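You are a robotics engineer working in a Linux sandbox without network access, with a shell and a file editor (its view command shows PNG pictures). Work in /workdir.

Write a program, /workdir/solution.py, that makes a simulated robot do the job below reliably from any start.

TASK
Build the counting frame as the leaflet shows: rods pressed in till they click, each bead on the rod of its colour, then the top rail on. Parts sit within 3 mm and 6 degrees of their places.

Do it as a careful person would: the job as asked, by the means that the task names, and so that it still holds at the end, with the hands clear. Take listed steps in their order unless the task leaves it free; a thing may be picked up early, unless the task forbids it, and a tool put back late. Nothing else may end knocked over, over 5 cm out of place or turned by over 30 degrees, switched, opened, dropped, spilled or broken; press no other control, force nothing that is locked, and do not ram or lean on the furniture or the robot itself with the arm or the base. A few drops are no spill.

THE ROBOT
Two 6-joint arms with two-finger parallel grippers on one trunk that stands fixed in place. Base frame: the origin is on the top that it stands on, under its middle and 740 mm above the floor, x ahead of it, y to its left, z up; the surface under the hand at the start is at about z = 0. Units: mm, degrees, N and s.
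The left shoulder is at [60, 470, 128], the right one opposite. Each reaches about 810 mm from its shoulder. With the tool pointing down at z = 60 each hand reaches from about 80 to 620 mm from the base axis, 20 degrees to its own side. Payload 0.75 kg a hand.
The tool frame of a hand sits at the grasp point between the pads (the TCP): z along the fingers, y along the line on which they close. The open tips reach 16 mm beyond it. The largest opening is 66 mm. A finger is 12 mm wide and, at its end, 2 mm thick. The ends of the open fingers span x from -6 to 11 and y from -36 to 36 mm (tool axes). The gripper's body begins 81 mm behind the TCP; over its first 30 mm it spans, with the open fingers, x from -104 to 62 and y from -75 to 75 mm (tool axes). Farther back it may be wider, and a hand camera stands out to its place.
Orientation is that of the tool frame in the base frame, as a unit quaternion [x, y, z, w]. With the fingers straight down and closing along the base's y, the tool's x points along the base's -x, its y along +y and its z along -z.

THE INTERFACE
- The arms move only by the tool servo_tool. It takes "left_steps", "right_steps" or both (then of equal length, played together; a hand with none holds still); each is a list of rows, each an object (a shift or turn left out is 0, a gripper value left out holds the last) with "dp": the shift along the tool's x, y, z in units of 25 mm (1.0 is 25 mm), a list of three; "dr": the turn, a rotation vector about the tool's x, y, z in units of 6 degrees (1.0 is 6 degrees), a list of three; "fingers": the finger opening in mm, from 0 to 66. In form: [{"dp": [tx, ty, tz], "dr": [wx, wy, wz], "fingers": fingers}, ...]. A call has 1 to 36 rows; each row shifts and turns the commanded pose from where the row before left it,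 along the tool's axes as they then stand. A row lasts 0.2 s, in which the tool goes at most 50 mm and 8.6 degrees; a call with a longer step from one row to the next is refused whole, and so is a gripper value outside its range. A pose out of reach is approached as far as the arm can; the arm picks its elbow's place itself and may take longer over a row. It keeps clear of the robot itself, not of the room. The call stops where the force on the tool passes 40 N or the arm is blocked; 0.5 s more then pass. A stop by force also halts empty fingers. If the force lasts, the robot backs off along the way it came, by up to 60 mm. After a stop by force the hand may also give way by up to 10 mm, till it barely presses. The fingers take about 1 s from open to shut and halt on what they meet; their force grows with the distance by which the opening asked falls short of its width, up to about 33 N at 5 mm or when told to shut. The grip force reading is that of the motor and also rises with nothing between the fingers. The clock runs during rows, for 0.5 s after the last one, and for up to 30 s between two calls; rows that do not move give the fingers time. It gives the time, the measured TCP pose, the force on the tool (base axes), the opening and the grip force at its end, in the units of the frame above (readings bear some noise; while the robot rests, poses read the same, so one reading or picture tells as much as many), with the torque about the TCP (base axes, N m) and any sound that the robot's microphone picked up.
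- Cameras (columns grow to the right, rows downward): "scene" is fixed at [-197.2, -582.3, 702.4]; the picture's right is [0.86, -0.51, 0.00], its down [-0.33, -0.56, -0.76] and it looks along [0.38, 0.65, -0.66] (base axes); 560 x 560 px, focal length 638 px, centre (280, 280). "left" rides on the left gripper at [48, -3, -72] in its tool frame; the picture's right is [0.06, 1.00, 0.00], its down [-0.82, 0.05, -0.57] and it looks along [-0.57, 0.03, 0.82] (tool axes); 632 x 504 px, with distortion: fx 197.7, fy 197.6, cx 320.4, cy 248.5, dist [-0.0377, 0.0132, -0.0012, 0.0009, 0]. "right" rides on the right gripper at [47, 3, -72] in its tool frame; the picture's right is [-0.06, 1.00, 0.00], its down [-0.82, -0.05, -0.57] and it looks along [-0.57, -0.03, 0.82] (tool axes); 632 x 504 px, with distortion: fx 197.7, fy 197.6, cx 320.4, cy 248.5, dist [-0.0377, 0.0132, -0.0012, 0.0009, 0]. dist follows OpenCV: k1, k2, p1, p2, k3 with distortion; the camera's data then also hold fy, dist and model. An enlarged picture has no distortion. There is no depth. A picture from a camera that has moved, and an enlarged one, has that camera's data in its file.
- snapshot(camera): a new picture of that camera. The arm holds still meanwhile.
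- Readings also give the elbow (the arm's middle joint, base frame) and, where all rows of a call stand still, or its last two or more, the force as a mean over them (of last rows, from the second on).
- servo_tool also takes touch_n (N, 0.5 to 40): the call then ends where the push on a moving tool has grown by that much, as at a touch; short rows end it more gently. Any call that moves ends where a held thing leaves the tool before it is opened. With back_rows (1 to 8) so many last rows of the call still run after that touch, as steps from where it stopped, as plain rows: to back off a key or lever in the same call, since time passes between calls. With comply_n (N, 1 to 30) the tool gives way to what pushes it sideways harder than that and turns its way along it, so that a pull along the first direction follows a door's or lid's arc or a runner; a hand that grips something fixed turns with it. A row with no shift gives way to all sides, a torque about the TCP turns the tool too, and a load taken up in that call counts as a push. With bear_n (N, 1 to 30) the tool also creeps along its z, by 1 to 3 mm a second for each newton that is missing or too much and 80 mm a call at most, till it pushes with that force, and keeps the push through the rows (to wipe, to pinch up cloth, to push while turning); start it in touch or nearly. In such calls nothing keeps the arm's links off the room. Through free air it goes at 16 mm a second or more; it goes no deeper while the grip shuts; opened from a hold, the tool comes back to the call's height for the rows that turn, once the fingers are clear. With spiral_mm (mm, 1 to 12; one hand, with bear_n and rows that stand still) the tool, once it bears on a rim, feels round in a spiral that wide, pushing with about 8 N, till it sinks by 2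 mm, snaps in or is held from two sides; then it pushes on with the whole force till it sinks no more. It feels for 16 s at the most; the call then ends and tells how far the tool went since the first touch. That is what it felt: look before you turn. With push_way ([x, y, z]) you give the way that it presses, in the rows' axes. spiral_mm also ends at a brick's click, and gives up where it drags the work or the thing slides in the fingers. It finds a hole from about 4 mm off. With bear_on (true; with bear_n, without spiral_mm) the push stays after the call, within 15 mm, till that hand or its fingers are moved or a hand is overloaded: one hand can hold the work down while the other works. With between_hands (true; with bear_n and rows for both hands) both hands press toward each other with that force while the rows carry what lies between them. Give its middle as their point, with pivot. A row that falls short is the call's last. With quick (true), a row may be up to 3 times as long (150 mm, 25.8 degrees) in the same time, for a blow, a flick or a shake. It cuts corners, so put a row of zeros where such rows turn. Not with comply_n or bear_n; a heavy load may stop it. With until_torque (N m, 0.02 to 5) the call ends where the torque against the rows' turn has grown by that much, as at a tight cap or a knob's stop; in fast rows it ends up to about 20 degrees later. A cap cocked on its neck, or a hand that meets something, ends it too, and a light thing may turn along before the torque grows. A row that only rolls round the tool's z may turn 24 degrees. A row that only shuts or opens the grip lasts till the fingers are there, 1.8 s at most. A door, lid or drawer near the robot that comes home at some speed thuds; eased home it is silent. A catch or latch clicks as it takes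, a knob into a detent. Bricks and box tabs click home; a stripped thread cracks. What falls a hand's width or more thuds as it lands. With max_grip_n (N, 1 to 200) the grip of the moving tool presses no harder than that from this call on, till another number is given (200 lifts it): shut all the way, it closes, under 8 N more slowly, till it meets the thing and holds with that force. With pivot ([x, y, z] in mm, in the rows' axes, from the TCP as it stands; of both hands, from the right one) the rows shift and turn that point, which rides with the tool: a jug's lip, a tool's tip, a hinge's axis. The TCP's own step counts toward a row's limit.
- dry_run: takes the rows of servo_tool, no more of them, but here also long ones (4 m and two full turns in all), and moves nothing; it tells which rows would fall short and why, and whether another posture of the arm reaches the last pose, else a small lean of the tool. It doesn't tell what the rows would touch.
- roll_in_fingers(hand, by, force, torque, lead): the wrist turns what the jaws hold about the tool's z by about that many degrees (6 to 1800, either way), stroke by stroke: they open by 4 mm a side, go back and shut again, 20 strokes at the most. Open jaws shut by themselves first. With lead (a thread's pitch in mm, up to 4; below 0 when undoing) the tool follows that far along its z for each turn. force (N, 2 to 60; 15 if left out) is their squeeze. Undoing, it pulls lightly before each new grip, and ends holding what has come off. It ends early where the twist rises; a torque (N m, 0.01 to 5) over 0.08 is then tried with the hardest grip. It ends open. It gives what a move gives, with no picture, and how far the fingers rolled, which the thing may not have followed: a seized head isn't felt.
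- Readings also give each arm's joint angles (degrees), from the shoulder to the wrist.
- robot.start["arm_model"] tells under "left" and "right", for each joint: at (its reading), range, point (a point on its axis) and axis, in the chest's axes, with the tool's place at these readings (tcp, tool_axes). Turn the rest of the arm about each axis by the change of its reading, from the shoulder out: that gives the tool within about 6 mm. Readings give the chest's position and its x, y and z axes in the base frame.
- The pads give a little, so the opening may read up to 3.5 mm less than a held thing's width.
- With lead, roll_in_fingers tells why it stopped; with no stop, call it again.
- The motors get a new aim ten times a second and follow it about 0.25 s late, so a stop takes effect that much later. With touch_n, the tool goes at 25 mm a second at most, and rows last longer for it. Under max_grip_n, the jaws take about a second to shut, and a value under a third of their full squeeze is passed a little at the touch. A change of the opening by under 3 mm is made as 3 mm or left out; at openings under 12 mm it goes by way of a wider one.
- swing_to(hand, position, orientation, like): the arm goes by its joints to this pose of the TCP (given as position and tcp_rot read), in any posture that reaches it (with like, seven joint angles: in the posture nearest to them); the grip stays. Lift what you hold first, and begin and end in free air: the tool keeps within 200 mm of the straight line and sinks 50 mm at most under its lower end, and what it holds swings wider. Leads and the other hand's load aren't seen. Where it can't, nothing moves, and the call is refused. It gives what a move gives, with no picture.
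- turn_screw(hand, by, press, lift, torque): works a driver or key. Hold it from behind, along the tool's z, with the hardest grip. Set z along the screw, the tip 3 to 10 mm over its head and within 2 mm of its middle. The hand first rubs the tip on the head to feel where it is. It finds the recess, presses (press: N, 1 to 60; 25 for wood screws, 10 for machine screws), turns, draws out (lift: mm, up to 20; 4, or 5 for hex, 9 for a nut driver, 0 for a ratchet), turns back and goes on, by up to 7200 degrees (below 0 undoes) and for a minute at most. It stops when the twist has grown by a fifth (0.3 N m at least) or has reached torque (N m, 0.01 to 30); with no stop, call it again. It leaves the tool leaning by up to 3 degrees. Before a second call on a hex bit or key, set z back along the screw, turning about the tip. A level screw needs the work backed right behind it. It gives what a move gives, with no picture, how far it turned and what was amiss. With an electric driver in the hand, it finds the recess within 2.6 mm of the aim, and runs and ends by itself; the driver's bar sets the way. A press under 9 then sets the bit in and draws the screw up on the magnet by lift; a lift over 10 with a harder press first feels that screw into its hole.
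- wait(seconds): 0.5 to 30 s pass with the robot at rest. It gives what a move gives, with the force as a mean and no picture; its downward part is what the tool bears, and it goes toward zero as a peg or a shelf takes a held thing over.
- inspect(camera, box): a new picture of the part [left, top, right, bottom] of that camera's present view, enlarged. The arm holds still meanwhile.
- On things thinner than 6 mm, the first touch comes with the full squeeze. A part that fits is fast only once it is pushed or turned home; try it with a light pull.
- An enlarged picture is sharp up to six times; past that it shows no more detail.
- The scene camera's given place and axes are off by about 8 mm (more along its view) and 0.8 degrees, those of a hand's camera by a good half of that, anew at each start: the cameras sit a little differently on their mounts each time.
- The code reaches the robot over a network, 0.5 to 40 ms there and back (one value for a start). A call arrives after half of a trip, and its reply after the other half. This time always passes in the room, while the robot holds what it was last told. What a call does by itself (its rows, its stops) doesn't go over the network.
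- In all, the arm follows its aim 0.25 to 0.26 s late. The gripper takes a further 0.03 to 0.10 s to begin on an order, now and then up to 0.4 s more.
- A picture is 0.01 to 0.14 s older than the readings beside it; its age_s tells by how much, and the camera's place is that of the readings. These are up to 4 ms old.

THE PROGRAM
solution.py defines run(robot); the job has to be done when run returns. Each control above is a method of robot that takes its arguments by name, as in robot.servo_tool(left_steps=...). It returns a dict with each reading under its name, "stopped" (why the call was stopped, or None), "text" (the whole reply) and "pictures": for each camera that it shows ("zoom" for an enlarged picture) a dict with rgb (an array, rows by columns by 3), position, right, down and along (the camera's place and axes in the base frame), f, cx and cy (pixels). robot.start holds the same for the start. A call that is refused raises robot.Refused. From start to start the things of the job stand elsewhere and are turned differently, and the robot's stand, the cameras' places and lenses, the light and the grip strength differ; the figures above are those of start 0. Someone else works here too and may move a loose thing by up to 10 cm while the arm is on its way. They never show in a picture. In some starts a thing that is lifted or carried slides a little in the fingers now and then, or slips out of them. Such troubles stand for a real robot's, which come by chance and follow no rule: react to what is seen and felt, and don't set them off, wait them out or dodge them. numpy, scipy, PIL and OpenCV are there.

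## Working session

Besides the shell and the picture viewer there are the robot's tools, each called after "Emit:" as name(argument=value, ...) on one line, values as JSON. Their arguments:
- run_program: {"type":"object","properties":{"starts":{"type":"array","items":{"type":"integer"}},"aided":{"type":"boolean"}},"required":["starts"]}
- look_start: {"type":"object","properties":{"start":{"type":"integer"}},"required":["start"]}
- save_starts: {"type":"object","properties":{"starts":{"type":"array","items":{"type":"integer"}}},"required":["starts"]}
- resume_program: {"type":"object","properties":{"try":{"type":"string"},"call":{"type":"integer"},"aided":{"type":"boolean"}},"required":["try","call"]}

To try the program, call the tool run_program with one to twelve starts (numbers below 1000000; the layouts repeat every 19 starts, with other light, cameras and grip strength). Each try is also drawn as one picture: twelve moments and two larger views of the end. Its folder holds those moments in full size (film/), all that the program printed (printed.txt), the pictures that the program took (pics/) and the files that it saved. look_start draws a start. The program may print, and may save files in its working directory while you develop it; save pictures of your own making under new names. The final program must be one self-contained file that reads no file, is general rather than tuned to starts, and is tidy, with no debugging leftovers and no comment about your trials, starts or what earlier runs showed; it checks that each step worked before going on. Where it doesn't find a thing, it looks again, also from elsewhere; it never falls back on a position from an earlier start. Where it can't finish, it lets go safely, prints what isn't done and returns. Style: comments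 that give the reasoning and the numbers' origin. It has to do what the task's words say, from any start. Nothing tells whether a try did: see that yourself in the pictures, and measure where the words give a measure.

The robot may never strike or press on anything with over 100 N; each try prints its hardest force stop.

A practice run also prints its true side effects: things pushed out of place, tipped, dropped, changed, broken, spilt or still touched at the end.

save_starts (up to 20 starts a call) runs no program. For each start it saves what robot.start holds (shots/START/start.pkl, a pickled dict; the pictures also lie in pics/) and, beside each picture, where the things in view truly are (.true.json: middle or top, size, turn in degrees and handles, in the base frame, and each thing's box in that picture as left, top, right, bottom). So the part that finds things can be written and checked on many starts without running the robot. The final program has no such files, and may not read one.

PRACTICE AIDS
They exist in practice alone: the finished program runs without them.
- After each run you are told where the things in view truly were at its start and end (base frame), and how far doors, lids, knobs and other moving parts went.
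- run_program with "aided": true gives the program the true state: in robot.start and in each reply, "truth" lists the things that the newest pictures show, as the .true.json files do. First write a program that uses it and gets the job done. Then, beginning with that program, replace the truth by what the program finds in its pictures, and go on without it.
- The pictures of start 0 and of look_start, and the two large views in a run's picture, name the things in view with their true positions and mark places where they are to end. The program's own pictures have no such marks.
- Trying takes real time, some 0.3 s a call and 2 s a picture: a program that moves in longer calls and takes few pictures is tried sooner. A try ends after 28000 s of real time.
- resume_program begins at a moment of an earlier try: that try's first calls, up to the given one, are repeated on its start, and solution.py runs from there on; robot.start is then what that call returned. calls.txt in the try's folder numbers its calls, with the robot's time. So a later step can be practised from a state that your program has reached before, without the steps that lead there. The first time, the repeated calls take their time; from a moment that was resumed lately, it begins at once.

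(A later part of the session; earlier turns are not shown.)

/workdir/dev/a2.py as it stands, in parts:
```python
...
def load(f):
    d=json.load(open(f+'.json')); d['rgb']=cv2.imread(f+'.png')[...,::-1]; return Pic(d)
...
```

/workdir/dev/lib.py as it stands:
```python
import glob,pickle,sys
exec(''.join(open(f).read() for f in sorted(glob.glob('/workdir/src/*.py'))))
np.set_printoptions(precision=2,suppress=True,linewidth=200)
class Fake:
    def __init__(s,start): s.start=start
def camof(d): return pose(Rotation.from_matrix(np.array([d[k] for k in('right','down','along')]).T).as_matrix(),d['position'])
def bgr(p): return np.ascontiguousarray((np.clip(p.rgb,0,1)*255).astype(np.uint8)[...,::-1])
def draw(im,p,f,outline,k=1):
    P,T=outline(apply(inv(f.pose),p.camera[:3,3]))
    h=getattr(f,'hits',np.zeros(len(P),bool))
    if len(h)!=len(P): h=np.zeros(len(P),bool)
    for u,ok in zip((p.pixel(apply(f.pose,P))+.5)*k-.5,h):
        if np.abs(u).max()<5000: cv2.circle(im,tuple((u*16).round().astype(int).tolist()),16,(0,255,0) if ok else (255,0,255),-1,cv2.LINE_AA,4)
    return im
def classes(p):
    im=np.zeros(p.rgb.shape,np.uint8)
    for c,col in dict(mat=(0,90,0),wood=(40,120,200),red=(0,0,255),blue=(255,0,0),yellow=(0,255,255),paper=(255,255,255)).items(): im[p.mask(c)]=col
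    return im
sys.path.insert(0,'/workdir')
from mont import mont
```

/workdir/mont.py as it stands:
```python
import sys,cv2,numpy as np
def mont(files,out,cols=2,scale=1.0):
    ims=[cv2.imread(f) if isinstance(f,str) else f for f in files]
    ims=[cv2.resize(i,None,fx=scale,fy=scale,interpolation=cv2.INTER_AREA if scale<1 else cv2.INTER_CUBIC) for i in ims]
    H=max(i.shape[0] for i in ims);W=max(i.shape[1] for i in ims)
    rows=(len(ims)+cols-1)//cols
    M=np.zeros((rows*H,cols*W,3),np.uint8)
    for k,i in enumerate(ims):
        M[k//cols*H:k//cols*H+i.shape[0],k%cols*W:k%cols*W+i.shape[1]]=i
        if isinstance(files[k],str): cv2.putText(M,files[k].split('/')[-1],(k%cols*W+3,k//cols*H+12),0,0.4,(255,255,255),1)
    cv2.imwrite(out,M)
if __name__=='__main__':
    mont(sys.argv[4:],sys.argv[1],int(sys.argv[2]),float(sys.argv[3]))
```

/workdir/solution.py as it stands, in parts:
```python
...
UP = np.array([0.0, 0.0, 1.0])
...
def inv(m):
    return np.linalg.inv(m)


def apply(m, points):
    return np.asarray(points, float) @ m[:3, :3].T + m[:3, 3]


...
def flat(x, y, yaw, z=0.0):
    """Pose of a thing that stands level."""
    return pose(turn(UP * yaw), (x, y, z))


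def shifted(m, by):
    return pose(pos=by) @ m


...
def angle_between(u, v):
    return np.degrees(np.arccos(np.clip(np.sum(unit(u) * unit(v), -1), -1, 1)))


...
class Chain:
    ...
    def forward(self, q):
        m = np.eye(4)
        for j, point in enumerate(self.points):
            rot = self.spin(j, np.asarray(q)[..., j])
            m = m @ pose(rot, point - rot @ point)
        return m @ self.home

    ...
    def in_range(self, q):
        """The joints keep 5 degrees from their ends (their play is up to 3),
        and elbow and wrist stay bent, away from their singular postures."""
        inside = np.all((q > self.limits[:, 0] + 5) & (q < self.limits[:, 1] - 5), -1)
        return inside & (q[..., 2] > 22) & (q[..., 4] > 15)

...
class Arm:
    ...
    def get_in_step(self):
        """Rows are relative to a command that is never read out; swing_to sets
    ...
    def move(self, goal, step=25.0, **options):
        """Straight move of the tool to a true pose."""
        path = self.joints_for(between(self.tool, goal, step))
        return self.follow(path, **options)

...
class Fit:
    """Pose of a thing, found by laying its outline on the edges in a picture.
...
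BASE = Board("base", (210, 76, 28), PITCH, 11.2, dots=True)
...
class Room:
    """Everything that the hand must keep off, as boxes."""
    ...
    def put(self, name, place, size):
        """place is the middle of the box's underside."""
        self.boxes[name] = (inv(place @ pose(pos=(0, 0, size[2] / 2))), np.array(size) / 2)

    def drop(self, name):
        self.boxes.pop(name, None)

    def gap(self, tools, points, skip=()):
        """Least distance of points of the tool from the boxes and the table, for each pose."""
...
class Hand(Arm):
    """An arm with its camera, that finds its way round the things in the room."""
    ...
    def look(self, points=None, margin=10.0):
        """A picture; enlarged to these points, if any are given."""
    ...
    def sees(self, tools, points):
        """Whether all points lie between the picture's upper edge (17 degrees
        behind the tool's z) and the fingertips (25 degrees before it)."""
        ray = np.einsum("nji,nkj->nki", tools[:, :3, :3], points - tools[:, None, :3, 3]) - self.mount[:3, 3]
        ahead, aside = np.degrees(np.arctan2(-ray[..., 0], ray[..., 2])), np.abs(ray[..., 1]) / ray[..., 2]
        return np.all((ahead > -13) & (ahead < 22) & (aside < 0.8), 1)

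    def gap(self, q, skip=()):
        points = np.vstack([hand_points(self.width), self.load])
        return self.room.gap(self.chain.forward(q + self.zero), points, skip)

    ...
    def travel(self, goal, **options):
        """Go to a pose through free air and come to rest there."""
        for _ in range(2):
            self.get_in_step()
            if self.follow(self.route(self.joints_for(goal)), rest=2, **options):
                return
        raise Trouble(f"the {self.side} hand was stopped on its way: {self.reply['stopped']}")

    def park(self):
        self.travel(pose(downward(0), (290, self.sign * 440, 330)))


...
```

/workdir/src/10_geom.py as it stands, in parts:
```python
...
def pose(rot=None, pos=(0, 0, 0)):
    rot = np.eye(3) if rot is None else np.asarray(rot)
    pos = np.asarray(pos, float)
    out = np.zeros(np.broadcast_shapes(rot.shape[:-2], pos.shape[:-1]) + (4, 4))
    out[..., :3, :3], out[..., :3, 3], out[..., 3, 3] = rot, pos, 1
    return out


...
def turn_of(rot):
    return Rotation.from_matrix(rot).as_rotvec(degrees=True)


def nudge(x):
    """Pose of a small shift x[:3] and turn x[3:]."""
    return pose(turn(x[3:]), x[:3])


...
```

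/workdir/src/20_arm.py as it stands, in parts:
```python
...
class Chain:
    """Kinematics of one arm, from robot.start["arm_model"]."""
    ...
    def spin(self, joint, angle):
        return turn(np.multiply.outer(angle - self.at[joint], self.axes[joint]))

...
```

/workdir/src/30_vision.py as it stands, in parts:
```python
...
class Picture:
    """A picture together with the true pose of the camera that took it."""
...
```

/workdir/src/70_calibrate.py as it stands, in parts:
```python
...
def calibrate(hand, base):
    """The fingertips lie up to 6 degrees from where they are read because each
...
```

```bash
cd /workdir && sed -i "/print(hand.side, 'cal'/d" src/70_calibrate.py && cat > dev/aid.py <<'E'

import pickle
def truth_of(r,name): return [t for t in r['truth'] if t['name'].startswith(name)]
def tpose(t): return flat(t['centre'][0],t['centre'][1],t['yaw'],t['foot_top_z'][0])
def all_truth(robot):
    T={}
    for t in robot.start['truth']: T.setdefault(t['name'],[]).append(t)
    return T
def true_room(room,T):
    for n,l in T.items():
        for i,t in enumerate(l): room.put(f'{n} {i}',tpose(t),np.array(t['size']))
np.set_printoptions(precision=2,suppress=True,linewidth=200)
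E
cat > dev/e8.py <<'E'
def views(hand, base, count):
    low, high = np.array([-90, -45, -5, -70, 30, -130]), np.array([90, 60, 125, 70, 120, 130])
    low, high = np.maximum(low, hand.chain.limits[:, 0] + 8), np.minimum(high, hand.chain.limits[:, 1] - 8)
    q = np.random.default_rng(1).uniform(low, high, (200000, 6))
    tools = hand.chain.forward(q + hand.zero)
    ray = base[:3, 3] - (tools @ hand.mount)[:, :3, 3]
    good = (hand.sees(tools, apply(base, BASE.corners)) & hand.chain.in_range(q)
            & (angle_between(ray, -UP) < 42) & (np.linalg.norm(ray, axis=1) < 500)
            & (angle_between(tools[:, :3, 2], -UP) < 45) & (hand.sign * tools[:, 1, 3] > -130))
    q = q[good]
    q = q[hand.gap(q) > 45]
    chosen = [hand.q]
    for _ in range(min(count, len(q))):
        apart = np.linalg.norm((q[:, None] - chosen) * [1, 1.5, 1, 1, 1, 0.5], axis=2).min(1)
        chosen.append(q[apart.argmax()])
    return chosen[1:]
def run(robot):
    room=Room(); L=Hand(robot,'left',room);R=Hand(robot,'right',room); S={'start':robot.start}
    T=all_truth(robot); base=tpose(T['counting frame base'][0])
    room.put('unseen',flat(500,0,0),(800,1000,270))
    for A in (L,R):
        A.get_in_step(); A.move(shifted(A.tool,[0,0,115]))
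    for A in (L,R): A.park()
    for A in (L,R):
        room.boxes={k:v for k,v in room.boxes.items() if k.startswith(('mast','arm'))};room.put('unseen',flat(500,0,0),(800,1000,270))
        drawn=A.mount
        b=calibrate(A,base); out=[]
        room.drop('unseen'); true_room(room,T)
        for q in views(A,b,36):
            try: A.travel(A.chain.forward(q+A.zero))
            except Trouble as e: print(e); continue
            p=A.look(apply(b,BASE.corners),margin=15)
            f=Fit(p,BASE.outline,b,(30,30,30,8,8,8),5)
            f=Fit(p,BASE.outline,f.pose,(30,30,30,8,8,8),2)
            out.append(dict(q=A.q,cmd=A.command,seen=inv(p.camera)@f.pose,support=f.support,doubt=f.doubt,rgb=(p.rgb*255).clip(0,255).astype(np.uint8),focal=p.focal,centre=p.centre,lens=p.lens))
        r=robot.inspect(camera=A.side,box=[225,150,425,310])
        S[A.side]=dict(pic=r['pictures']['zoom'],width=A.width,mount=A.mount,zero=A.zero,gains=A.gains,drawn=drawn,out=out,base=b)
        A.park()
    pickle.dump(S,open('log.pkl','wb'))
E
cat src/*.py dev/aid.py dev/e8.py > solution.py
```

```text
(no output)
```

Emit:
run_program(starts=[0,9,7], aided=true)

```text
start 0: the program ran to its end; ended at 390 s after 185 calls; force stops 0; side effects: none; picture: runs/010_start0/film.png
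truly, at the start (base frame, mm): counting frame base middle [137.0, 50.0, 14.0], turned 110.0 degrees; top rail middle [-34.0, 193.0, 7.0], turned 153.0 degrees; bead middle [190.0, -144.0, 12.0], turned -104.0 degrees; bead middle [173.0, -197.0, 12.0], turned -104.0 degrees; bead middle [161.0, -251.0, 12.0], turned -104.0 degrees; bead middle [242.0, -154.0, 12.0], turned -104.0 degrees; bead middle [235.0, -210.0, 12.0], turned -104.0 degrees; bead middle [215.0, -268.0, 12.0], turned -104.0 degrees; bead middle [304.0, -170.0, 12.0], turned -104.0 degrees; bead middle [289.0, -228.0, 12.0], turned -104.0 degrees; bead middle [273.0, -281.0, 12.0], turned -104.0 degrees; rod middle [286.0, 268.0, 69.0], turned -90.0 degrees; rod middle [286.0, 218.0, 69.0], turned -90.0 degrees; rod middle [287.0, 168.0, 69.0], turned -90.0 degrees; leaflet middle [470.0, 106.0, 133.0], turned -91.0 degrees; bead tray middle [231.0, -212.0, 6.0], turned -104.0 degrees
truly, at the end (base frame, mm): counting frame base middle [137.0, 50.0, 14.0], turned 110.0 degrees; top rail middle [-34.0, 193.0, 7.0], turned 153.0 degrees; bead middle [190.0, -144.0, 12.0], turned -104.0 degrees; bead middle [173.0, -197.0, 12.0], turned -104.0 degrees; bead middle [161.0, -251.0, 12.0], turned -104.0 degrees; bead middle [242.0, -154.0, 12.0], turned -104.0 degrees; bead middle [235.0, -210.0, 12.0], turned -104.0 degrees; bead middle [215.0, -268.0, 12.0], turned -104.0 degrees; bead middle [304.0, -170.0, 12.0], turned -104.0 degrees; bead middle [289.0, -228.0, 12.0], turned -104.0 degrees; bead middle [273.0, -281.0, 12.0], turned -104.0 degrees; rod middle [286.0, 268.0, 69.0], turned -90.0 degrees; rod middle [286.0, 218.0, 69.0], turned -90.0 degrees; rod middle [287.0, 168.0, 69.0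], turned -90.0 degrees; rod block middle [286.0, 218.0, 14.0], turned -90.0 degrees; bead tray middle [231.0, -212.0, 6.0], turned -104.0 degrees

start 9: the program ran to its end; ended at 387 s after 184 calls; force stops 0; side effects: none; picture: runs/010_start9/film.png
truly, at the start (base frame, mm): counting frame base middle [271.0, 66.0, 14.0], turned 169.0 degrees; top rail middle [170.0, -74.0, 7.0], turned -17.0 degrees; bead middle [190.0, -203.0, 12.0], turned -116.0 degrees; bead middle [162.0, -252.0, 12.0], turned -116.0 degrees; bead middle [138.0, -302.0, 12.0], turned -116.0 degrees; bead middle [239.0, -225.0, 12.0], turned -116.0 degrees; bead middle [219.0, -277.0, 12.0], turned -116.0 degrees; bead middle [188.0, -330.0, 12.0], turned -116.0 degrees; bead middle [296.0, -253.0, 12.0], turned -116.0 degrees; bead middle [268.0, -307.0, 12.0], turned -116.0 degrees; bead middle [242.0, -355.0, 12.0], turned -116.0 degrees; rod middle [211.0, 346.0, 69.0], turned -70.0 degrees; rod middle [229.0, 299.0, 69.0], turned -70.0 degrees; rod middle [246.0, 252.0, 69.0], turned -70.0 degrees; leaflet middle [556.0, 34.0, 133.0], turned -91.0 degrees; bead tray middle [215.0, -278.0, 6.0], turned -116.0 degrees
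truly, at the end (base frame, mm): counting frame base middle [271.0, 66.0, 14.0], turned 169.0 degrees; top rail middle [170.0, -74.0, 7.0], turned -17.0 degrees; bead middle [190.0, -203.0, 12.0], turned -116.0 degrees; bead middle [162.0, -252.0, 12.0], turned -116.0 degrees; bead middle [138.0, -302.0, 12.0], turned -116.0 degrees; bead middle [239.0, -225.0, 12.0], turned -116.0 degrees; bead middle [219.0, -277.0, 12.0], turned -116.0 degrees; bead middle [188.0, -330.0, 12.0], turned -116.0 degrees; bead middle [296.0, -253.0, 12.0], turned -116.0 degrees; bead middle [268.0, -307.0, 12.0], turned -116.0 degrees; bead middle [242.0, -355.0, 12.0], turned -116.0 degrees; rod middle [211.0, 346.0, 69.0], turned -70.0 degrees; rod middle [229.0, 299.0, 69.0], turned -70.0 degrees; rod middle [246.0, 252.0, 69.0], turned -70.0 degrees; rod block middle [229.0, 299.0, 14.0], turned -70.0 degrees; bead tray middle [215.0, -278.0, 6.0], turned -116.0 degrees

start 7: the program ran to its end; ended at 396 s after 183 calls; force stops 0; side effects: none; picture: runs/010_start7/film.png
truly, at the start (base frame, mm): counting frame base middle [161.0, 103.0, 14.0], turned 64.0 degrees; top rail middle [181.0, 345.0, 7.0], turned 51.0 degrees; bead middle [136.0, -168.0, 12.0], turned -56.0 degrees; bead middle [164.0, -216.0, 12.0], turned -56.0 degrees; bead middle [196.0, -262.0, 12.0], turned -56.0 degrees; bead middle [179.0, -136.0, 12.0], turned -56.0 degrees; bead middle [214.0, -179.0, 12.0], turned -56.0 degrees; bead middle [245.0, -233.0, 12.0], turned -56.0 degrees; bead middle [231.0, -101.0, 12.0], turned -56.0 degrees; bead middle [265.0, -151.0, 12.0], turned -56.0 degrees; bead middle [294.0, -198.0, 12.0], turned -56.0 degrees; rod middle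 [332.0, 268.0, 69.0], turned -97.0 degrees; rod middle [325.0, 218.0, 69.0], turned -97.0 degrees; rod middle [319.0, 168.0, 69.0], turned -97.0 degrees; leaflet middle [528.0, 69.0, 133.0], turned -89.0 degrees; rod block middle [325.0, 218.0, 14.0], turned -97.0 degrees
truly, at the end (base frame, mm): counting frame base middle [161.0, 103.0, 14.0], turned 64.0 degrees; top rail middle [181.0, 345.0, 7.0], turned 51.0 degrees; bead middle [136.0, -168.0, 12.0], turned -56.0 degrees; bead middle [164.0, -216.0, 12.0], turned -56.0 degrees; bead middle [196.0, -262.0, 12.0], turned -56.0 degrees; bead middle [179.0, -136.0, 12.0], turned -56.0 degrees; bead middle [214.0, -179.0, 12.0], turned -56.0 degrees; bead middle [245.0, -233.0, 12.0], turned -56.0 degrees; bead middle [231.0, -101.0, 12.0], turned -56.0 degrees; bead middle [265.0, -151.0, 12.0], turned -56.0 degrees; bead middle [294.0, -198.0, 12.0], turned -56.0 degrees; rod middle [332.0, 268.0, 69.0], turned -97.0 degrees; rod middle [325.0, 218.0, 69.0], turned -97.0 degrees; rod middle [319.0, 168.0, 69.0], turned -97.0 degrees; rod block middle [325.0, 218.0, 14.0], turned -97.0 degrees; bead tray middle [214.0, -183.0, 6.0], turned -56.0 degrees
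```

```bash
cd /workdir && cat > dev/t2.py <<'E'
from lib import *
def fk(ch,q,dp=None):
    m=np.eye(4)
    for j,point in enumerate(ch.points):
        rot=ch.spin(j,q[...,j]); m=m@pose(rot,point-rot@point)
        if dp is not None: m=m@pose(pos=dp[j])
    return m@ch.home
def grav(ch,q):
    # torque per joint from point masses
    ms=[np.eye(4)]; m=np.eye(4)
    for j,point in enumerate(ch.points):
        rot=ch.spin(j,q[...,j]); m=m@pose(rot,point-rot@point); ms.append(m)
    P=ch.points; tcp=ch.home[:3,3]
    masses=[(2,0.8,P[1]*.3+P[2]*.7),(3,0.35,P[2]*.6+P[4]*.4),(4,0.4,P[2]*.2+P[4]*.8),(5,0.15,P[4]*.8+tcp*.2),(6,0.7,P[4]*.45+tcp*.55)]
    out=np.zeros(q.shape)
    for j in range(6):
        ax=ms[j][...,:3,:3]@ch.axes[j]; p=(ms[j]@np.append(P[j],1))[...,:3]
        for k,mm,c in masses:
            if k>j: out[:,j]+=np.sum(np.cross((ms[k]@np.append(c,1))[...,:3]-p,[0,0,-9.81e-3*mm])*ax,-1)
    return out
for s in (0,9,7):
  S=pickle.load(open(f'runs/010_start{s}/log.pkl','rb'))
  tb=[t for t in S['start']['truth'] if t['name'].startswith('count')][0]
  for side in('left','right'):
    D=S[side]; ch=Chain(S['start'],side); o=[e for e in D['out'] if e['support']>0.9]
    q=np.array([e['q'] for e in o]); seen=np.array([e['seen'] for e in o]); cmd=np.array([e['cmd'] for e in o]); G=grav(ch,q)
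    print(s,side,len(o),'drawn',D['drawn'][:3,3])
    B=flat(*tb['centre'][:2],tb['yaw'])
    groups=dict(zero=[2]*6,mount=[4]*3+[.5]*3,stand=[5,5,5,.7,.7,.01],links=[2]*18,grav=[.5]*6,play=[.5]*6,gain=[1]*6)
    for use in (['zero','mount'],['zero','mount','stand'],['zero','mount','stand','grav'],['zero','mount','stand','play'],['zero','mount','stand','gain'],['zero','mount','stand','links'],list(groups)):
        sp=np.concatenate([groups[u] for u in use])
        def un(x):
            d={k:np.zeros(len(v)) for k,v in groups.items()};i=0
            for u in use: d[u]=x[i:i+len(groups[u])];i+=len(groups[u])
            return d
        def miss(x):
            d=un(x); qq=q+d['zero']+d['grav']*G+d['play']*(cmd-q)+d['gain']*(q-q.mean(0))/100
            sh=pose(pos=ch.shoulder*[1,1,0])
            E=inv(B@flat(*x[-3:]))@sh@nudge(d['stand'])@inv(sh)@fk(ch,qq,d['links'].reshape(6,3))@D['drawn']@nudge(d['mount'])@seen
            return np.hstack([(E@[0,0,28,1])[:,:3]-[0,0,28],2*turn_of(E[:,:3,:3])])
        r=least_squares(lambda x:np.r_[miss(x).ravel()/.4,x[:-3]/sp,x[-3:]/(.4 if 'stand' in use else 30)],np.zeros(len(sp)+3),loss='soft_l1',f_scale=2)
        d=un(r.x); m=miss(r.x)/[1,1,1,2,2,2]
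        print('  ',use[-1] if len(use)<6 else 'ALL','cost %.0f'%r.cost,m.std(0),d[use[-1]] if use[-1]!='links' else '', (D['drawn']@nudge(d['mount']))[:3,3], d['zero'] if len(use)==3 else '')
E
python3 dev/t2.py
```

```text
0 left 8 drawn [ 47.46  -3.39 -72.08]
   mount cost 12 [0.21 0.24 0.26 0.13 0.1  0.03] [-2.65  4.19  0.78  0.1   0.1   0.17] [ 43.44  -5.81 -73.85] 
   stand cost 9 [0.16 0.19 0.15 0.07 0.1  0.04] [-9.73 -1.5  -0.    0.27  0.33 -0.  ] [ 43.25  -6.21 -73.68] [ 1.34 -0.08 -0.13 -3.6  -3.11 -0.82]
   grav cost 8 [0.11 0.14 0.07 0.08 0.09 0.05] [-0.    0.01  0.09  0.21 -0.17  0.  ] [ 43.1   -6.04 -73.13] 
   play cost 9 [0.13 0.12 0.15 0.08 0.1  0.04] [ 0.02 -0.01 -0.   -0.14 -0.02  0.04] [ 43.2   -6.22 -72.9 ] 
   gain cost 8 [0.16 0.1  0.09 0.09 0.09 0.03] [ 0.12  0.27  0.17 -0.35  0.04  0.03] [ 43.1   -6.14 -72.51] 
   links cost 8 [0.11 0.12 0.04 0.07 0.09 0.04]  [ 44.03  -5.44 -73.13] 
   ALL cost 7 [0.06 0.08 0.04 0.08 0.07 0.04] [ 0.14  0.1  -0.01 -0.15 -0.06  0.03] [ 43.91  -5.42 -72.8 ] 
0 right 13 drawn [ 47.38   2.22 -71.67]
   mount cost 56 [0.43 0.58 0.66 0.07 0.09 0.09] [-1.56  5.72  0.32  0.45  0.06  0.06] [ 42.62   0.36 -74.7 ] 
   stand cost 20 [0.32 0.51 0.17 0.07 0.07 0.08] [ 5.88  0.12  0.3  -0.45  0.79  0.  ] [ 42.85   0.28 -74.54] [ 0.46 -0.59 -0.18 -1.99  2.81 -0.29]
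   grav cost 19 [0.31 0.47 0.15 0.08 0.07 0.08] [ 0.   -0.    0.08  0.2   0.22 -0.  ] [ 42.65   0.32 -72.77] 
   play cost 16 [0.27 0.4  0.17 0.07 0.06 0.08] [ 0.03 -0.   -0.02 -0.15 -0.16 -0.06] [ 42.76   0.37 -73.22] 
   gain cost 17 [0.3  0.38 0.2  0.07 0.07 0.09] [ 0.32  0.28  0.14 -0.19 -0.25 -0.03] [ 42.71   0.38 -72.68] 
   links cost 18 [0.37 0.37 0.16 0.07 0.07 0.1 ]  [ 43.59   0.7  -73.31] 
   ALL cost 14 [0.23 0.31 0.18 0.08 0.06 0.08] [ 0.22 -0.16  0.09  0.03 -0.25 -0.  ] [ 43.61   0.8  -72.04] 
9 left 9 drawn [ 48.02  -2.57 -72.23]
   mount cost 51 [0.4  0.32 0.86 0.12 0.09 0.08] [-4.58 -0.14  6.3  -0.2   0.05 -0.14] [ 44.24  -6.94 -67.01] 
   stand cost 18 [0.19 0.3  0.59 0.09 0.08 0.07] [-6.23  3.43 -0.67 -0.16  0.75  0.  ] [ 44.5   -6.83 -67.08] [-0.11 -0.69 -0.04  1.81 -2.34  4.78]
   grav cost 17 [0.18 0.28 0.53 0.09 0.09 0.07] [ 0.    0.03  0.03  0.07 -0.07 -0.  ] [ 44.56  -6.86 -67.63] 
   play cost 13 [0.13 0.21 0.25 0.12 0.07 0.08] [0.21 0.06 0.13 0.35 0.15 0.22] [ 44.73  -6.87 -67.25] 
   gain cost 15 [0.12 0.24 0.4  0.08 0.08 0.05] [ 0.4   0.6   0.14 -0.13 -0.23  0.03] [ 44.54  -6.97 -65.42] 
   links cost 15 [0.16 0.26 0.4  0.09 0.08 0.07]  [ 45.15  -6.2  -68.62] 
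   ALL cost 10 [0.03 0.16 0.14 0.09 0.07 0.05] [ 0.21  0.25  0.38 -0.05  0.11  0.05] [ 45.27  -6.   -68.6 ] 
9 right 24 drawn [ 48.17   3.46 -71.88]
   mount cost 30 [0.31 0.27 0.32 0.09 0.07 0.07] [-2.2   1.89 -2.98 -0.14 -0.34 -0.02] [ 48.47   1.28 -75.4 ] 
   stand cost 25 [0.29 0.23 0.3  0.09 0.07 0.06] [-7.01 -2.43  1.66 -0.09 -0.11 -0.  ] [ 48.51   1.18 -74.65] [-0.61  0.4  -0.37  2.08 -2.01  2.69]
   grav cost 24 [0.26 0.24 0.31 0.09 0.07 0.06] [ 0.   -0.    0.02  0.02  0.16  0.  ] [ 48.51   1.18 -73.98] 
   play cost 23 [0.26 0.21 0.26 0.1  0.07 0.07] [ 0.1   0.02  0.04  0.06 -0.    0.02] [ 48.48   1.17 -74.79] 
   gain cost 21 [0.22 0.18 0.28 0.1  0.07 0.05] [ 0.43  0.39  0.18  0.1   0.   -0.03] [ 48.56   1.21 -74.07] 
   links cost 19 [0.22 0.14 0.24 0.09 0.08 0.08]  [ 48.6    1.69 -73.  ] 
   ALL cost 16 [0.21 0.13 0.19 0.09 0.08 0.05] [ 0.37  0.11  0.13 -0.19 -0.06 -0.03] [ 48.58   1.71 -72.77] 
7 left 16 drawn [ 48.2   -2.67 -71.94]
   mount cost 15 [0.3  0.24 0.25 0.11 0.07 0.04] [-0.28 -1.02  5.67 -0.24 -0.27 -0.16] [ 45.76  -2.81 -66.72] 
   stand cost 15 [0.31 0.21 0.24 0.11 0.07 0.04] [-2.63 -0.69  0.88  0.04  0.04 -0.  ] [ 45.8   -2.81 -66.48] [ 0.07  0.4  -0.39 -0.36 -0.04 -0.36]
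   grav cost 12 [0.23 0.17 0.23 0.1  0.07 0.04] [ 0.   -0.01  0.13 -0.1   0.   -0.  ] [ 45.82  -2.83 -66.02] 
   play cost 14 [0.28 0.2  0.22 0.12 0.08 0.04] [ 0.01 -0.01 -0.02  0.09  0.01  0.06] [ 45.8   -2.75 -66.9 ] 
   gain cost 11 [0.23 0.15 0.21 0.11 0.07 0.05] [-0.07 -0.05  0.15  0.03 -0.12  0.02] [ 45.83  -2.86 -65.75] 
   links cost 11 [0.24 0.14 0.21 0.11 0.07 0.04]  [ 46.33  -2.74 -68.14] 
   ALL cost 10 [0.2  0.12 0.18 0.11 0.07 0.05] [ 0.04 -0.12  0.18 -0.04 -0.15 -0.  ] [ 46.24  -2.76 -67.96] 
7 right 12 drawn [ 48.04   2.78 -71.58]
   mount cost 52 [0.45 0.47 0.8  0.08 0.09 0.07] [-2.69 -1.38 -1.27  0.17 -0.36 -0.09] [ 50.06   0.2  -71.82] 
   stand cost 7 [0.17 0.15 0.22 0.03 0.05 0.02] [-1.77  0.02 -1.17 -0.17  1.03  0.  ] [ 50.47   0.74 -72.18] [ 0.76 -0.99 -0.08 -1.81 -0.31  1.3 ]
   grav cost 6 [0.16 0.14 0.21 0.03 0.05 0.02] [-0.    0.01  0.02  0.09 -0.06 -0.  ] [ 50.53   0.76 -71.92] 
   play cost 6 [0.16 0.14 0.19 0.03 0.05 0.02] [-0.03  0.01  0.03 -0.04  0.05 -0.01] [ 50.42   0.74 -72.04] 
   gain cost 6 [0.15 0.13 0.21 0.04 0.05 0.02] [ 0.    0.09  0.03 -0.2  -0.04 -0.02] [ 50.52   0.76 -71.46] 
   links cost 6 [0.15 0.13 0.2  0.03 0.04 0.02]  [ 50.07   1.2  -71.65] 
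   ALL cost 4 [0.08 0.1  0.13 0.03 0.04 0.02] [ 0.03 -0.16  0.01 -0.01  0.03 -0.01] [ 50.09   1.28 -71.54] 
```

```bash
cd /workdir && cat > dev/t3.py <<'E'
from lib import *
def topic(e,cam):
    p=Picture(dict(rgb=e['rgb'],f=e['focal'][0],fy=e['focal'][1],cx=e['centre'][0]+.5,cy=e['centre'][1]+.5,dist=e['lens']),cam,1); return p
if __name__=='__main__':
  ims=[]
  for s in (0,9,7):
    S=pickle.load(open(f'runs/010_start{s}/log.pkl','rb'))
    for side in('left','right'):
        D=S[side]; ch=Chain(S['start'],side)
        print(s,side,np.array([e['support'] for e in D['out']]))
        for e in [e for e in D['out'] if e['support']<0.85][:2]:
            p=topic(e,ch.forward(e['q']+D['zero'])@D['mount'])
            f=Fit(p,BASE.outline,p.camera@e['seen'],(30,30,30,8,8,8),2)
            ims.append(draw(bgr(p),p,f,BASE.outline))
  mont(ims[:9],'v/a.png',3,0.8)
E
python3 dev/t3.py
```

```text
0 left [0.86 0.83 0.89 0.82 0.88 0.84 0.9  0.84 0.83 0.82 0.9  0.92 0.92 0.88 0.82 0.91 0.88 0.88 0.83 0.93 0.82 0.82 0.88 0.95 0.9  0.91 0.82 0.9  0.89 0.89 0.88 0.84 0.9  0.87 0.82 0.9 ]
0 right [0.87 0.86 0.89 0.89 0.85 0.93 0.89 0.82 0.94 0.93 0.9  0.87 0.89 0.87 0.85 0.89 0.9  0.89 0.89 0.93 0.92 0.88 0.95 0.87 0.9  0.9  0.88 0.84 0.83 0.92 0.88 0.95 0.88 0.92 0.94 0.89]
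9 left [0.88 0.94 0.89 0.83 0.9  0.89 0.88 0.91 0.95 0.84 0.91 0.84 0.84 0.85 0.84 0.96 0.83 0.85 0.84 0.86 0.91 0.87 0.85 0.89 0.84 0.86 0.88 0.87 0.86 0.92 0.92 0.85 0.85 0.92 0.84 0.83]
9 right [0.98 0.96 0.8  0.94 0.96 0.89 0.98 0.91 0.89 0.97 0.84 0.96 0.98 0.9  0.91 0.97 0.98 0.99 0.89 0.9  0.91 0.96 0.87 0.88 0.96 0.96 0.89 0.87 0.98 0.99 0.95 0.97 0.89 0.91 0.93 0.9 ]
7 left [0.87 0.88 0.88 0.92 0.93 0.84 0.9  0.97 0.88 0.87 0.87 0.94 0.87 0.93 0.89 0.86 0.89 0.83 0.83 0.97 0.87 0.9  0.92 0.95 0.92 0.91 0.96 0.93 0.97 0.83 0.91 0.84 0.84 0.9  0.89 0.88]
7 right [0.83 0.86 0.87 0.94 0.83 0.84 0.83 0.85 0.87 0.93 0.91 0.85 0.89 0.88 0.89 0.89 0.84 0.93 0.9  0.85 0.91 0.9  0.86 0.91 0.9  0.91 0.89 0.85 0.92 0.84 0.84 0.86 0.91 0.88 0.9  0.88]
```

View /workdir/v/a.png

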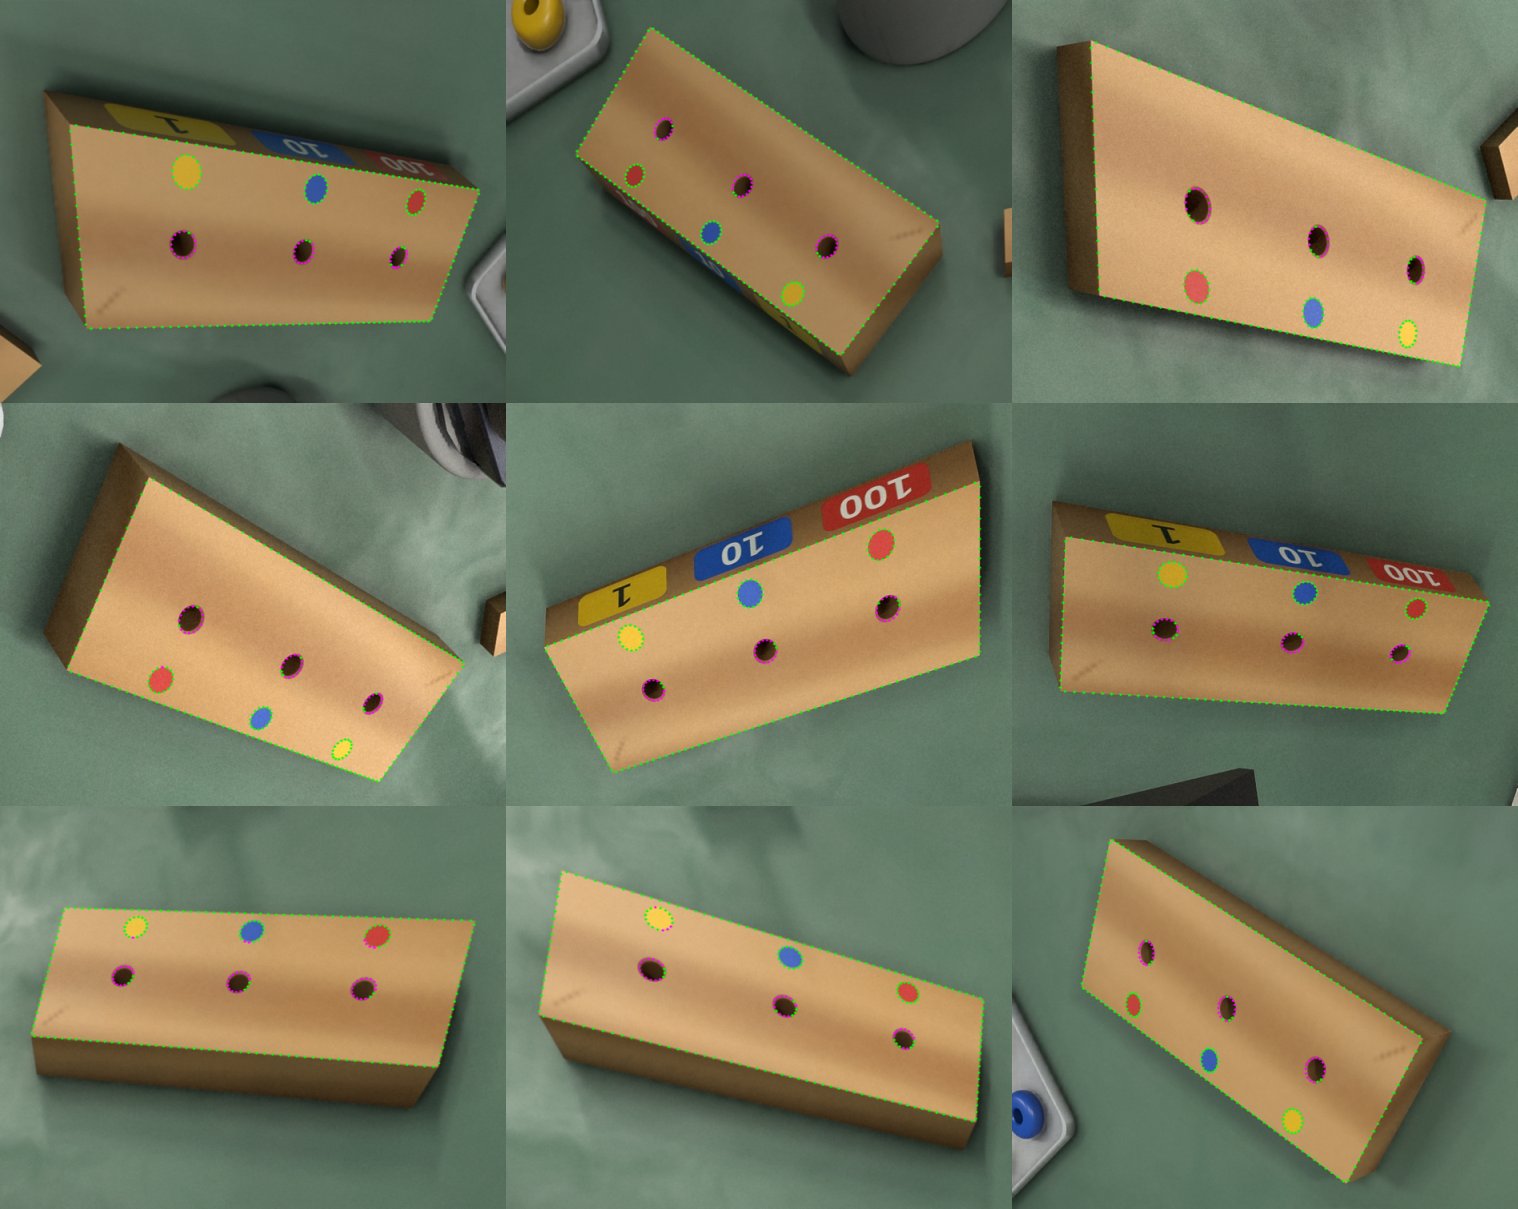

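```bash
cd /workdir && sed -i '/parts += \[ring(hole, self.hole \/ 2) for hole in self.holes\]/d' src/40_parts.py && cat > dev/t4.py <<'E'
from t3 import *
for s in (0,9,7):
    S=pickle.load(open(f'runs/010_start{s}/log.pkl','rb'))
    for side in('left','right'):
        D=S[side]; ch=Chain(S['start'],side)
        for e in D['out']:
            p=topic(e,ch.forward(e['q']+D['zero'])@D['mount'])
            f=Fit(p,BASE.outline,p.camera@e['seen'],(30,30,30,8,8,8),2); e['seen']=inv(p.camera)@f.pose; e['support']=f.support; del e['rgb']
        print(np.array([e['support'] for e in D['out']]).min())
    pickle.dump(S,open(f'runs/010_start{s}/log2.pkl','wb'))
E
python3 dev/t4.py; sed -i 's/log.pkl/log2.pkl/' dev/t2.py; python3 dev/t2.py
```

```text
1.0
0.9947368421052631
0.9894736842105263
0.9631578947368421
1.0
1.0
0 left 36 drawn [ 47.46  -3.39 -72.08]
   mount cost 137 [0.71 0.71 0.56 0.15 0.11 0.07] [-2.53  3.85  1.87  0.14  0.07  0.15] [ 43.1   -5.67 -72.77] 
   stand cost 112 [0.71 0.61 0.4  0.17 0.11 0.07] [-10.22  -1.03  -0.02   0.24   0.35  -0.  ] [ 43.07  -5.68 -72.72] [ 1.25 -0.02 -0.32 -3.55 -3.   -0.89]
   grav cost 84 [0.52 0.53 0.32 0.19 0.06 0.08] [ 0.    0.04  0.1   0.23 -0.36 -0.  ] [ 42.93  -5.72 -73.6 ] 
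   play cost 95 [0.63 0.52 0.37 0.16 0.11 0.07] [-0.04 -0.03 -0.05 -0.24  0.01 -0.16] [ 43.03  -5.73 -72.36] 
   gain cost 84 [0.48 0.56 0.4  0.17 0.06 0.07] [ 0.24  0.42 -0.05 -0.73 -0.2  -0.  ] [ 42.98  -5.78 -71.34] 
   links cost 72 [0.36 0.49 0.3  0.16 0.11 0.1 ]  [ 43.88  -5.32 -72.94] 
   ALL cost 52 [0.27 0.44 0.23 0.17 0.06 0.07] [ 0.28 -0.    0.2  -0.05  0.18 -0.01] [ 43.77  -5.29 -74.07] 
0 right 36 drawn [ 47.38   2.22 -71.67]
   mount cost 170 [0.46 0.64 0.74 0.1  0.09 0.1 ] [-1.96  5.52  0.23  0.39  0.09  0.09] [ 42.85  -0.02 -74.65] 
   stand cost 73 [0.39 0.56 0.4  0.11 0.06 0.1 ] [ 5.68  0.69 -0.02 -0.35  0.75  0.  ] [ 43.09   0.22 -74.52] [ 0.47 -0.44 -0.3  -2.03  2.92 -0.28]
   grav cost 72 [0.39 0.53 0.39 0.12 0.07 0.1 ] [-0.   -0.    0.06  0.07 -0.02 -0.  ] [ 43.08   0.21 -74.02] 
   play cost 67 [0.37 0.52 0.4  0.11 0.07 0.1 ] [ 0.1   0.    0.03 -0.05 -0.01  0.01] [ 43.13   0.18 -74.25] 
   gain cost 59 [0.38 0.41 0.35 0.11 0.06 0.1 ] [ 0.39  0.41  0.28 -0.01  0.04 -0.05] [ 43.12   0.28 -73.66] 
   links cost 64 [0.4  0.43 0.37 0.11 0.06 0.11]  [ 43.93   0.63 -72.9 ] 
   ALL cost 51 [0.35 0.38 0.28 0.1  0.06 0.1 ] [ 0.37  1.54  0.49  0.13  0.25 -0.07] [ 43.95   0.64 -72.73] 
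9 left 36 drawn [ 48.02  -2.57 -72.23]
   mount cost 190 [0.43 0.46 0.68 0.14 0.11 0.05] [-4.16 -0.82  6.64 -0.3   0.01 -0.17] [ 44.62  -6.54 -66.33] 
   stand cost 49 [0.35 0.3  0.41 0.12 0.07 0.05] [-5.86  3.67 -1.06 -0.23  0.69  0.  ] [ 44.73  -6.99 -66.34] [-0.04 -0.81  0.08  1.81 -2.39  4.87]
   grav cost 48 [0.33 0.3  0.41 0.12 0.08 0.05] [ 0.   -0.    0.04 -0.02 -0.08 -0.  ] [ 44.72  -6.97 -66.37] 
   play cost 45 [0.3  0.29 0.4  0.12 0.07 0.04] [ 0.06  0.01 -0.    0.07  0.06  0.01] [ 44.76  -6.98 -66.71] 
   gain cost 44 [0.28 0.3  0.39 0.12 0.06 0.04] [ 0.27  0.22  0.1  -0.06 -0.02 -0.02] [ 44.76  -6.94 -65.71] 
   links cost 44 [0.27 0.3  0.39 0.12 0.07 0.05]  [ 45.26  -6.14 -67.81] 
   ALL cost 37 [0.2  0.27 0.35 0.12 0.06 0.04] [ 0.24  0.68  0.22 -0.07  0.11 -0.03] [ 45.28  -6.08 -68.3 ] 
9 right 36 drawn [ 48.17   3.46 -71.88]
   mount cost 50 [0.3  0.28 0.32 0.07 0.09 0.05] [-2.37  1.55 -2.76 -0.16 -0.31 -0.01] [ 48.64   1.11 -75.03] 
   stand cost 27 [0.29 0.22 0.2  0.06 0.06 0.05] [-7.03 -1.51 -0.02  0.05 -0.37 -0.  ] [ 48.72   0.94 -75.05] [-0.64  0.54 -0.41  2.08 -1.94  2.73]
   grav cost 26 [0.27 0.23 0.21 0.06 0.06 0.05] [ 0.   -0.01  0.01 -0.    0.06  0.  ] [ 48.71   0.93 -74.76] 
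   play cost 24 [0.27 0.2  0.17 0.07 0.06 0.06] [ 0.05  0.01  0.02  0.03 -0.03 -0.  ] [ 48.72   0.92 -75.11] 
   gain cost 23 [0.23 0.2  0.2  0.07 0.06 0.05] [ 0.3   0.22  0.12  0.02  0.01 -0.02] [ 48.76   0.98 -74.53] 
   links cost 22 [0.22 0.19 0.18 0.07 0.05 0.06]  [ 48.68   1.43 -73.4 ] 
   ALL cost 19 [0.21 0.16 0.16 0.06 0.05 0.05] [ 0.29 -0.    0.06  0.01 -0.01 -0.02] [ 48.67   1.42 -73.64] 
7 left 36 drawn [ 48.2   -2.67 -71.94]
   mount cost 27 [0.23 0.21 0.22 0.13 0.07 0.03] [-0.36 -1.03  5.79 -0.24 -0.25 -0.14] [ 45.7   -2.88 -66.61] 
   stand cost 26 [0.23 0.21 0.21 0.13 0.08 0.03] [-2.44 -0.6  -0.07 -0.03 -0.05 -0.  ] [ 45.68  -2.87 -66.63] [ 0.07  0.38 -0.36 -0.34 -0.07 -0.35]
   grav cost 24 [0.21 0.2  0.2  0.13 0.07 0.03] [-0.   -0.    0.06 -0.1  -0.07  0.  ] [ 45.66  -2.88 -66.85] 
   play cost 26 [0.22 0.2  0.21 0.13 0.08 0.03] [ 0.01 -0.01 -0.01  0.02  0.    0.03] [ 45.67  -2.87 -66.71] 
   gain cost 25 [0.2  0.2  0.2  0.13 0.07 0.04] [ 0.07  0.06  0.08  0.08 -0.01  0.02] [ 45.67  -2.88 -66.54] 
   links cost 23 [0.2  0.2  0.19 0.13 0.07 0.03]  [ 46.13  -2.82 -68.21] 
   ALL cost 21 [0.19 0.17 0.18 0.12 0.07 0.04] [0.02 0.21 0.03 0.11 0.01 0.02] [ 46.1   -2.82 -68.35] 
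7 right 36 drawn [ 48.04   2.78 -71.58]
   mount cost 211 [0.3  0.39 0.64 0.11 0.06 0.05] [-2.33 -1.34 -1.95  0.13 -0.39 -0.12] [ 50.39   0.59 -72.4 ] 
   stand cost 18 [0.19 0.18 0.21 0.05 0.06 0.03] [-1.54  0.08 -1.3  -0.09  1.03  0.  ] [ 50.56   0.8  -72.25] [ 0.79 -0.9  -0.09 -1.82 -0.31  1.33]
   grav cost 18 [0.19 0.18 0.21 0.05 0.06 0.03] [-0.    0.    0.02 -0.    0.01 -0.  ] [ 50.56   0.8  -72.15] 
   play cost 18 [0.18 0.18 0.21 0.05 0.06 0.03] [ 0.01 -0.    0.    0.04  0.    0.  ] [ 50.56   0.79 -72.33] 
   gain cost 17 [0.18 0.18 0.21 0.06 0.06 0.03] [ 0.08  0.08  0.04  0.04  0.01 -0.02] [ 50.55   0.8  -72.24] 
   links cost 17 [0.18 0.18 0.19 0.06 0.05 0.04]  [ 50.05   1.21 -72.01] 
   ALL cost 16 [0.17 0.17 0.18 0.06 0.05 0.03] [ 0.2  -0.07  0.11  0.18  0.04 -0.02] [ 50.04   1.2  -72.09] 
```

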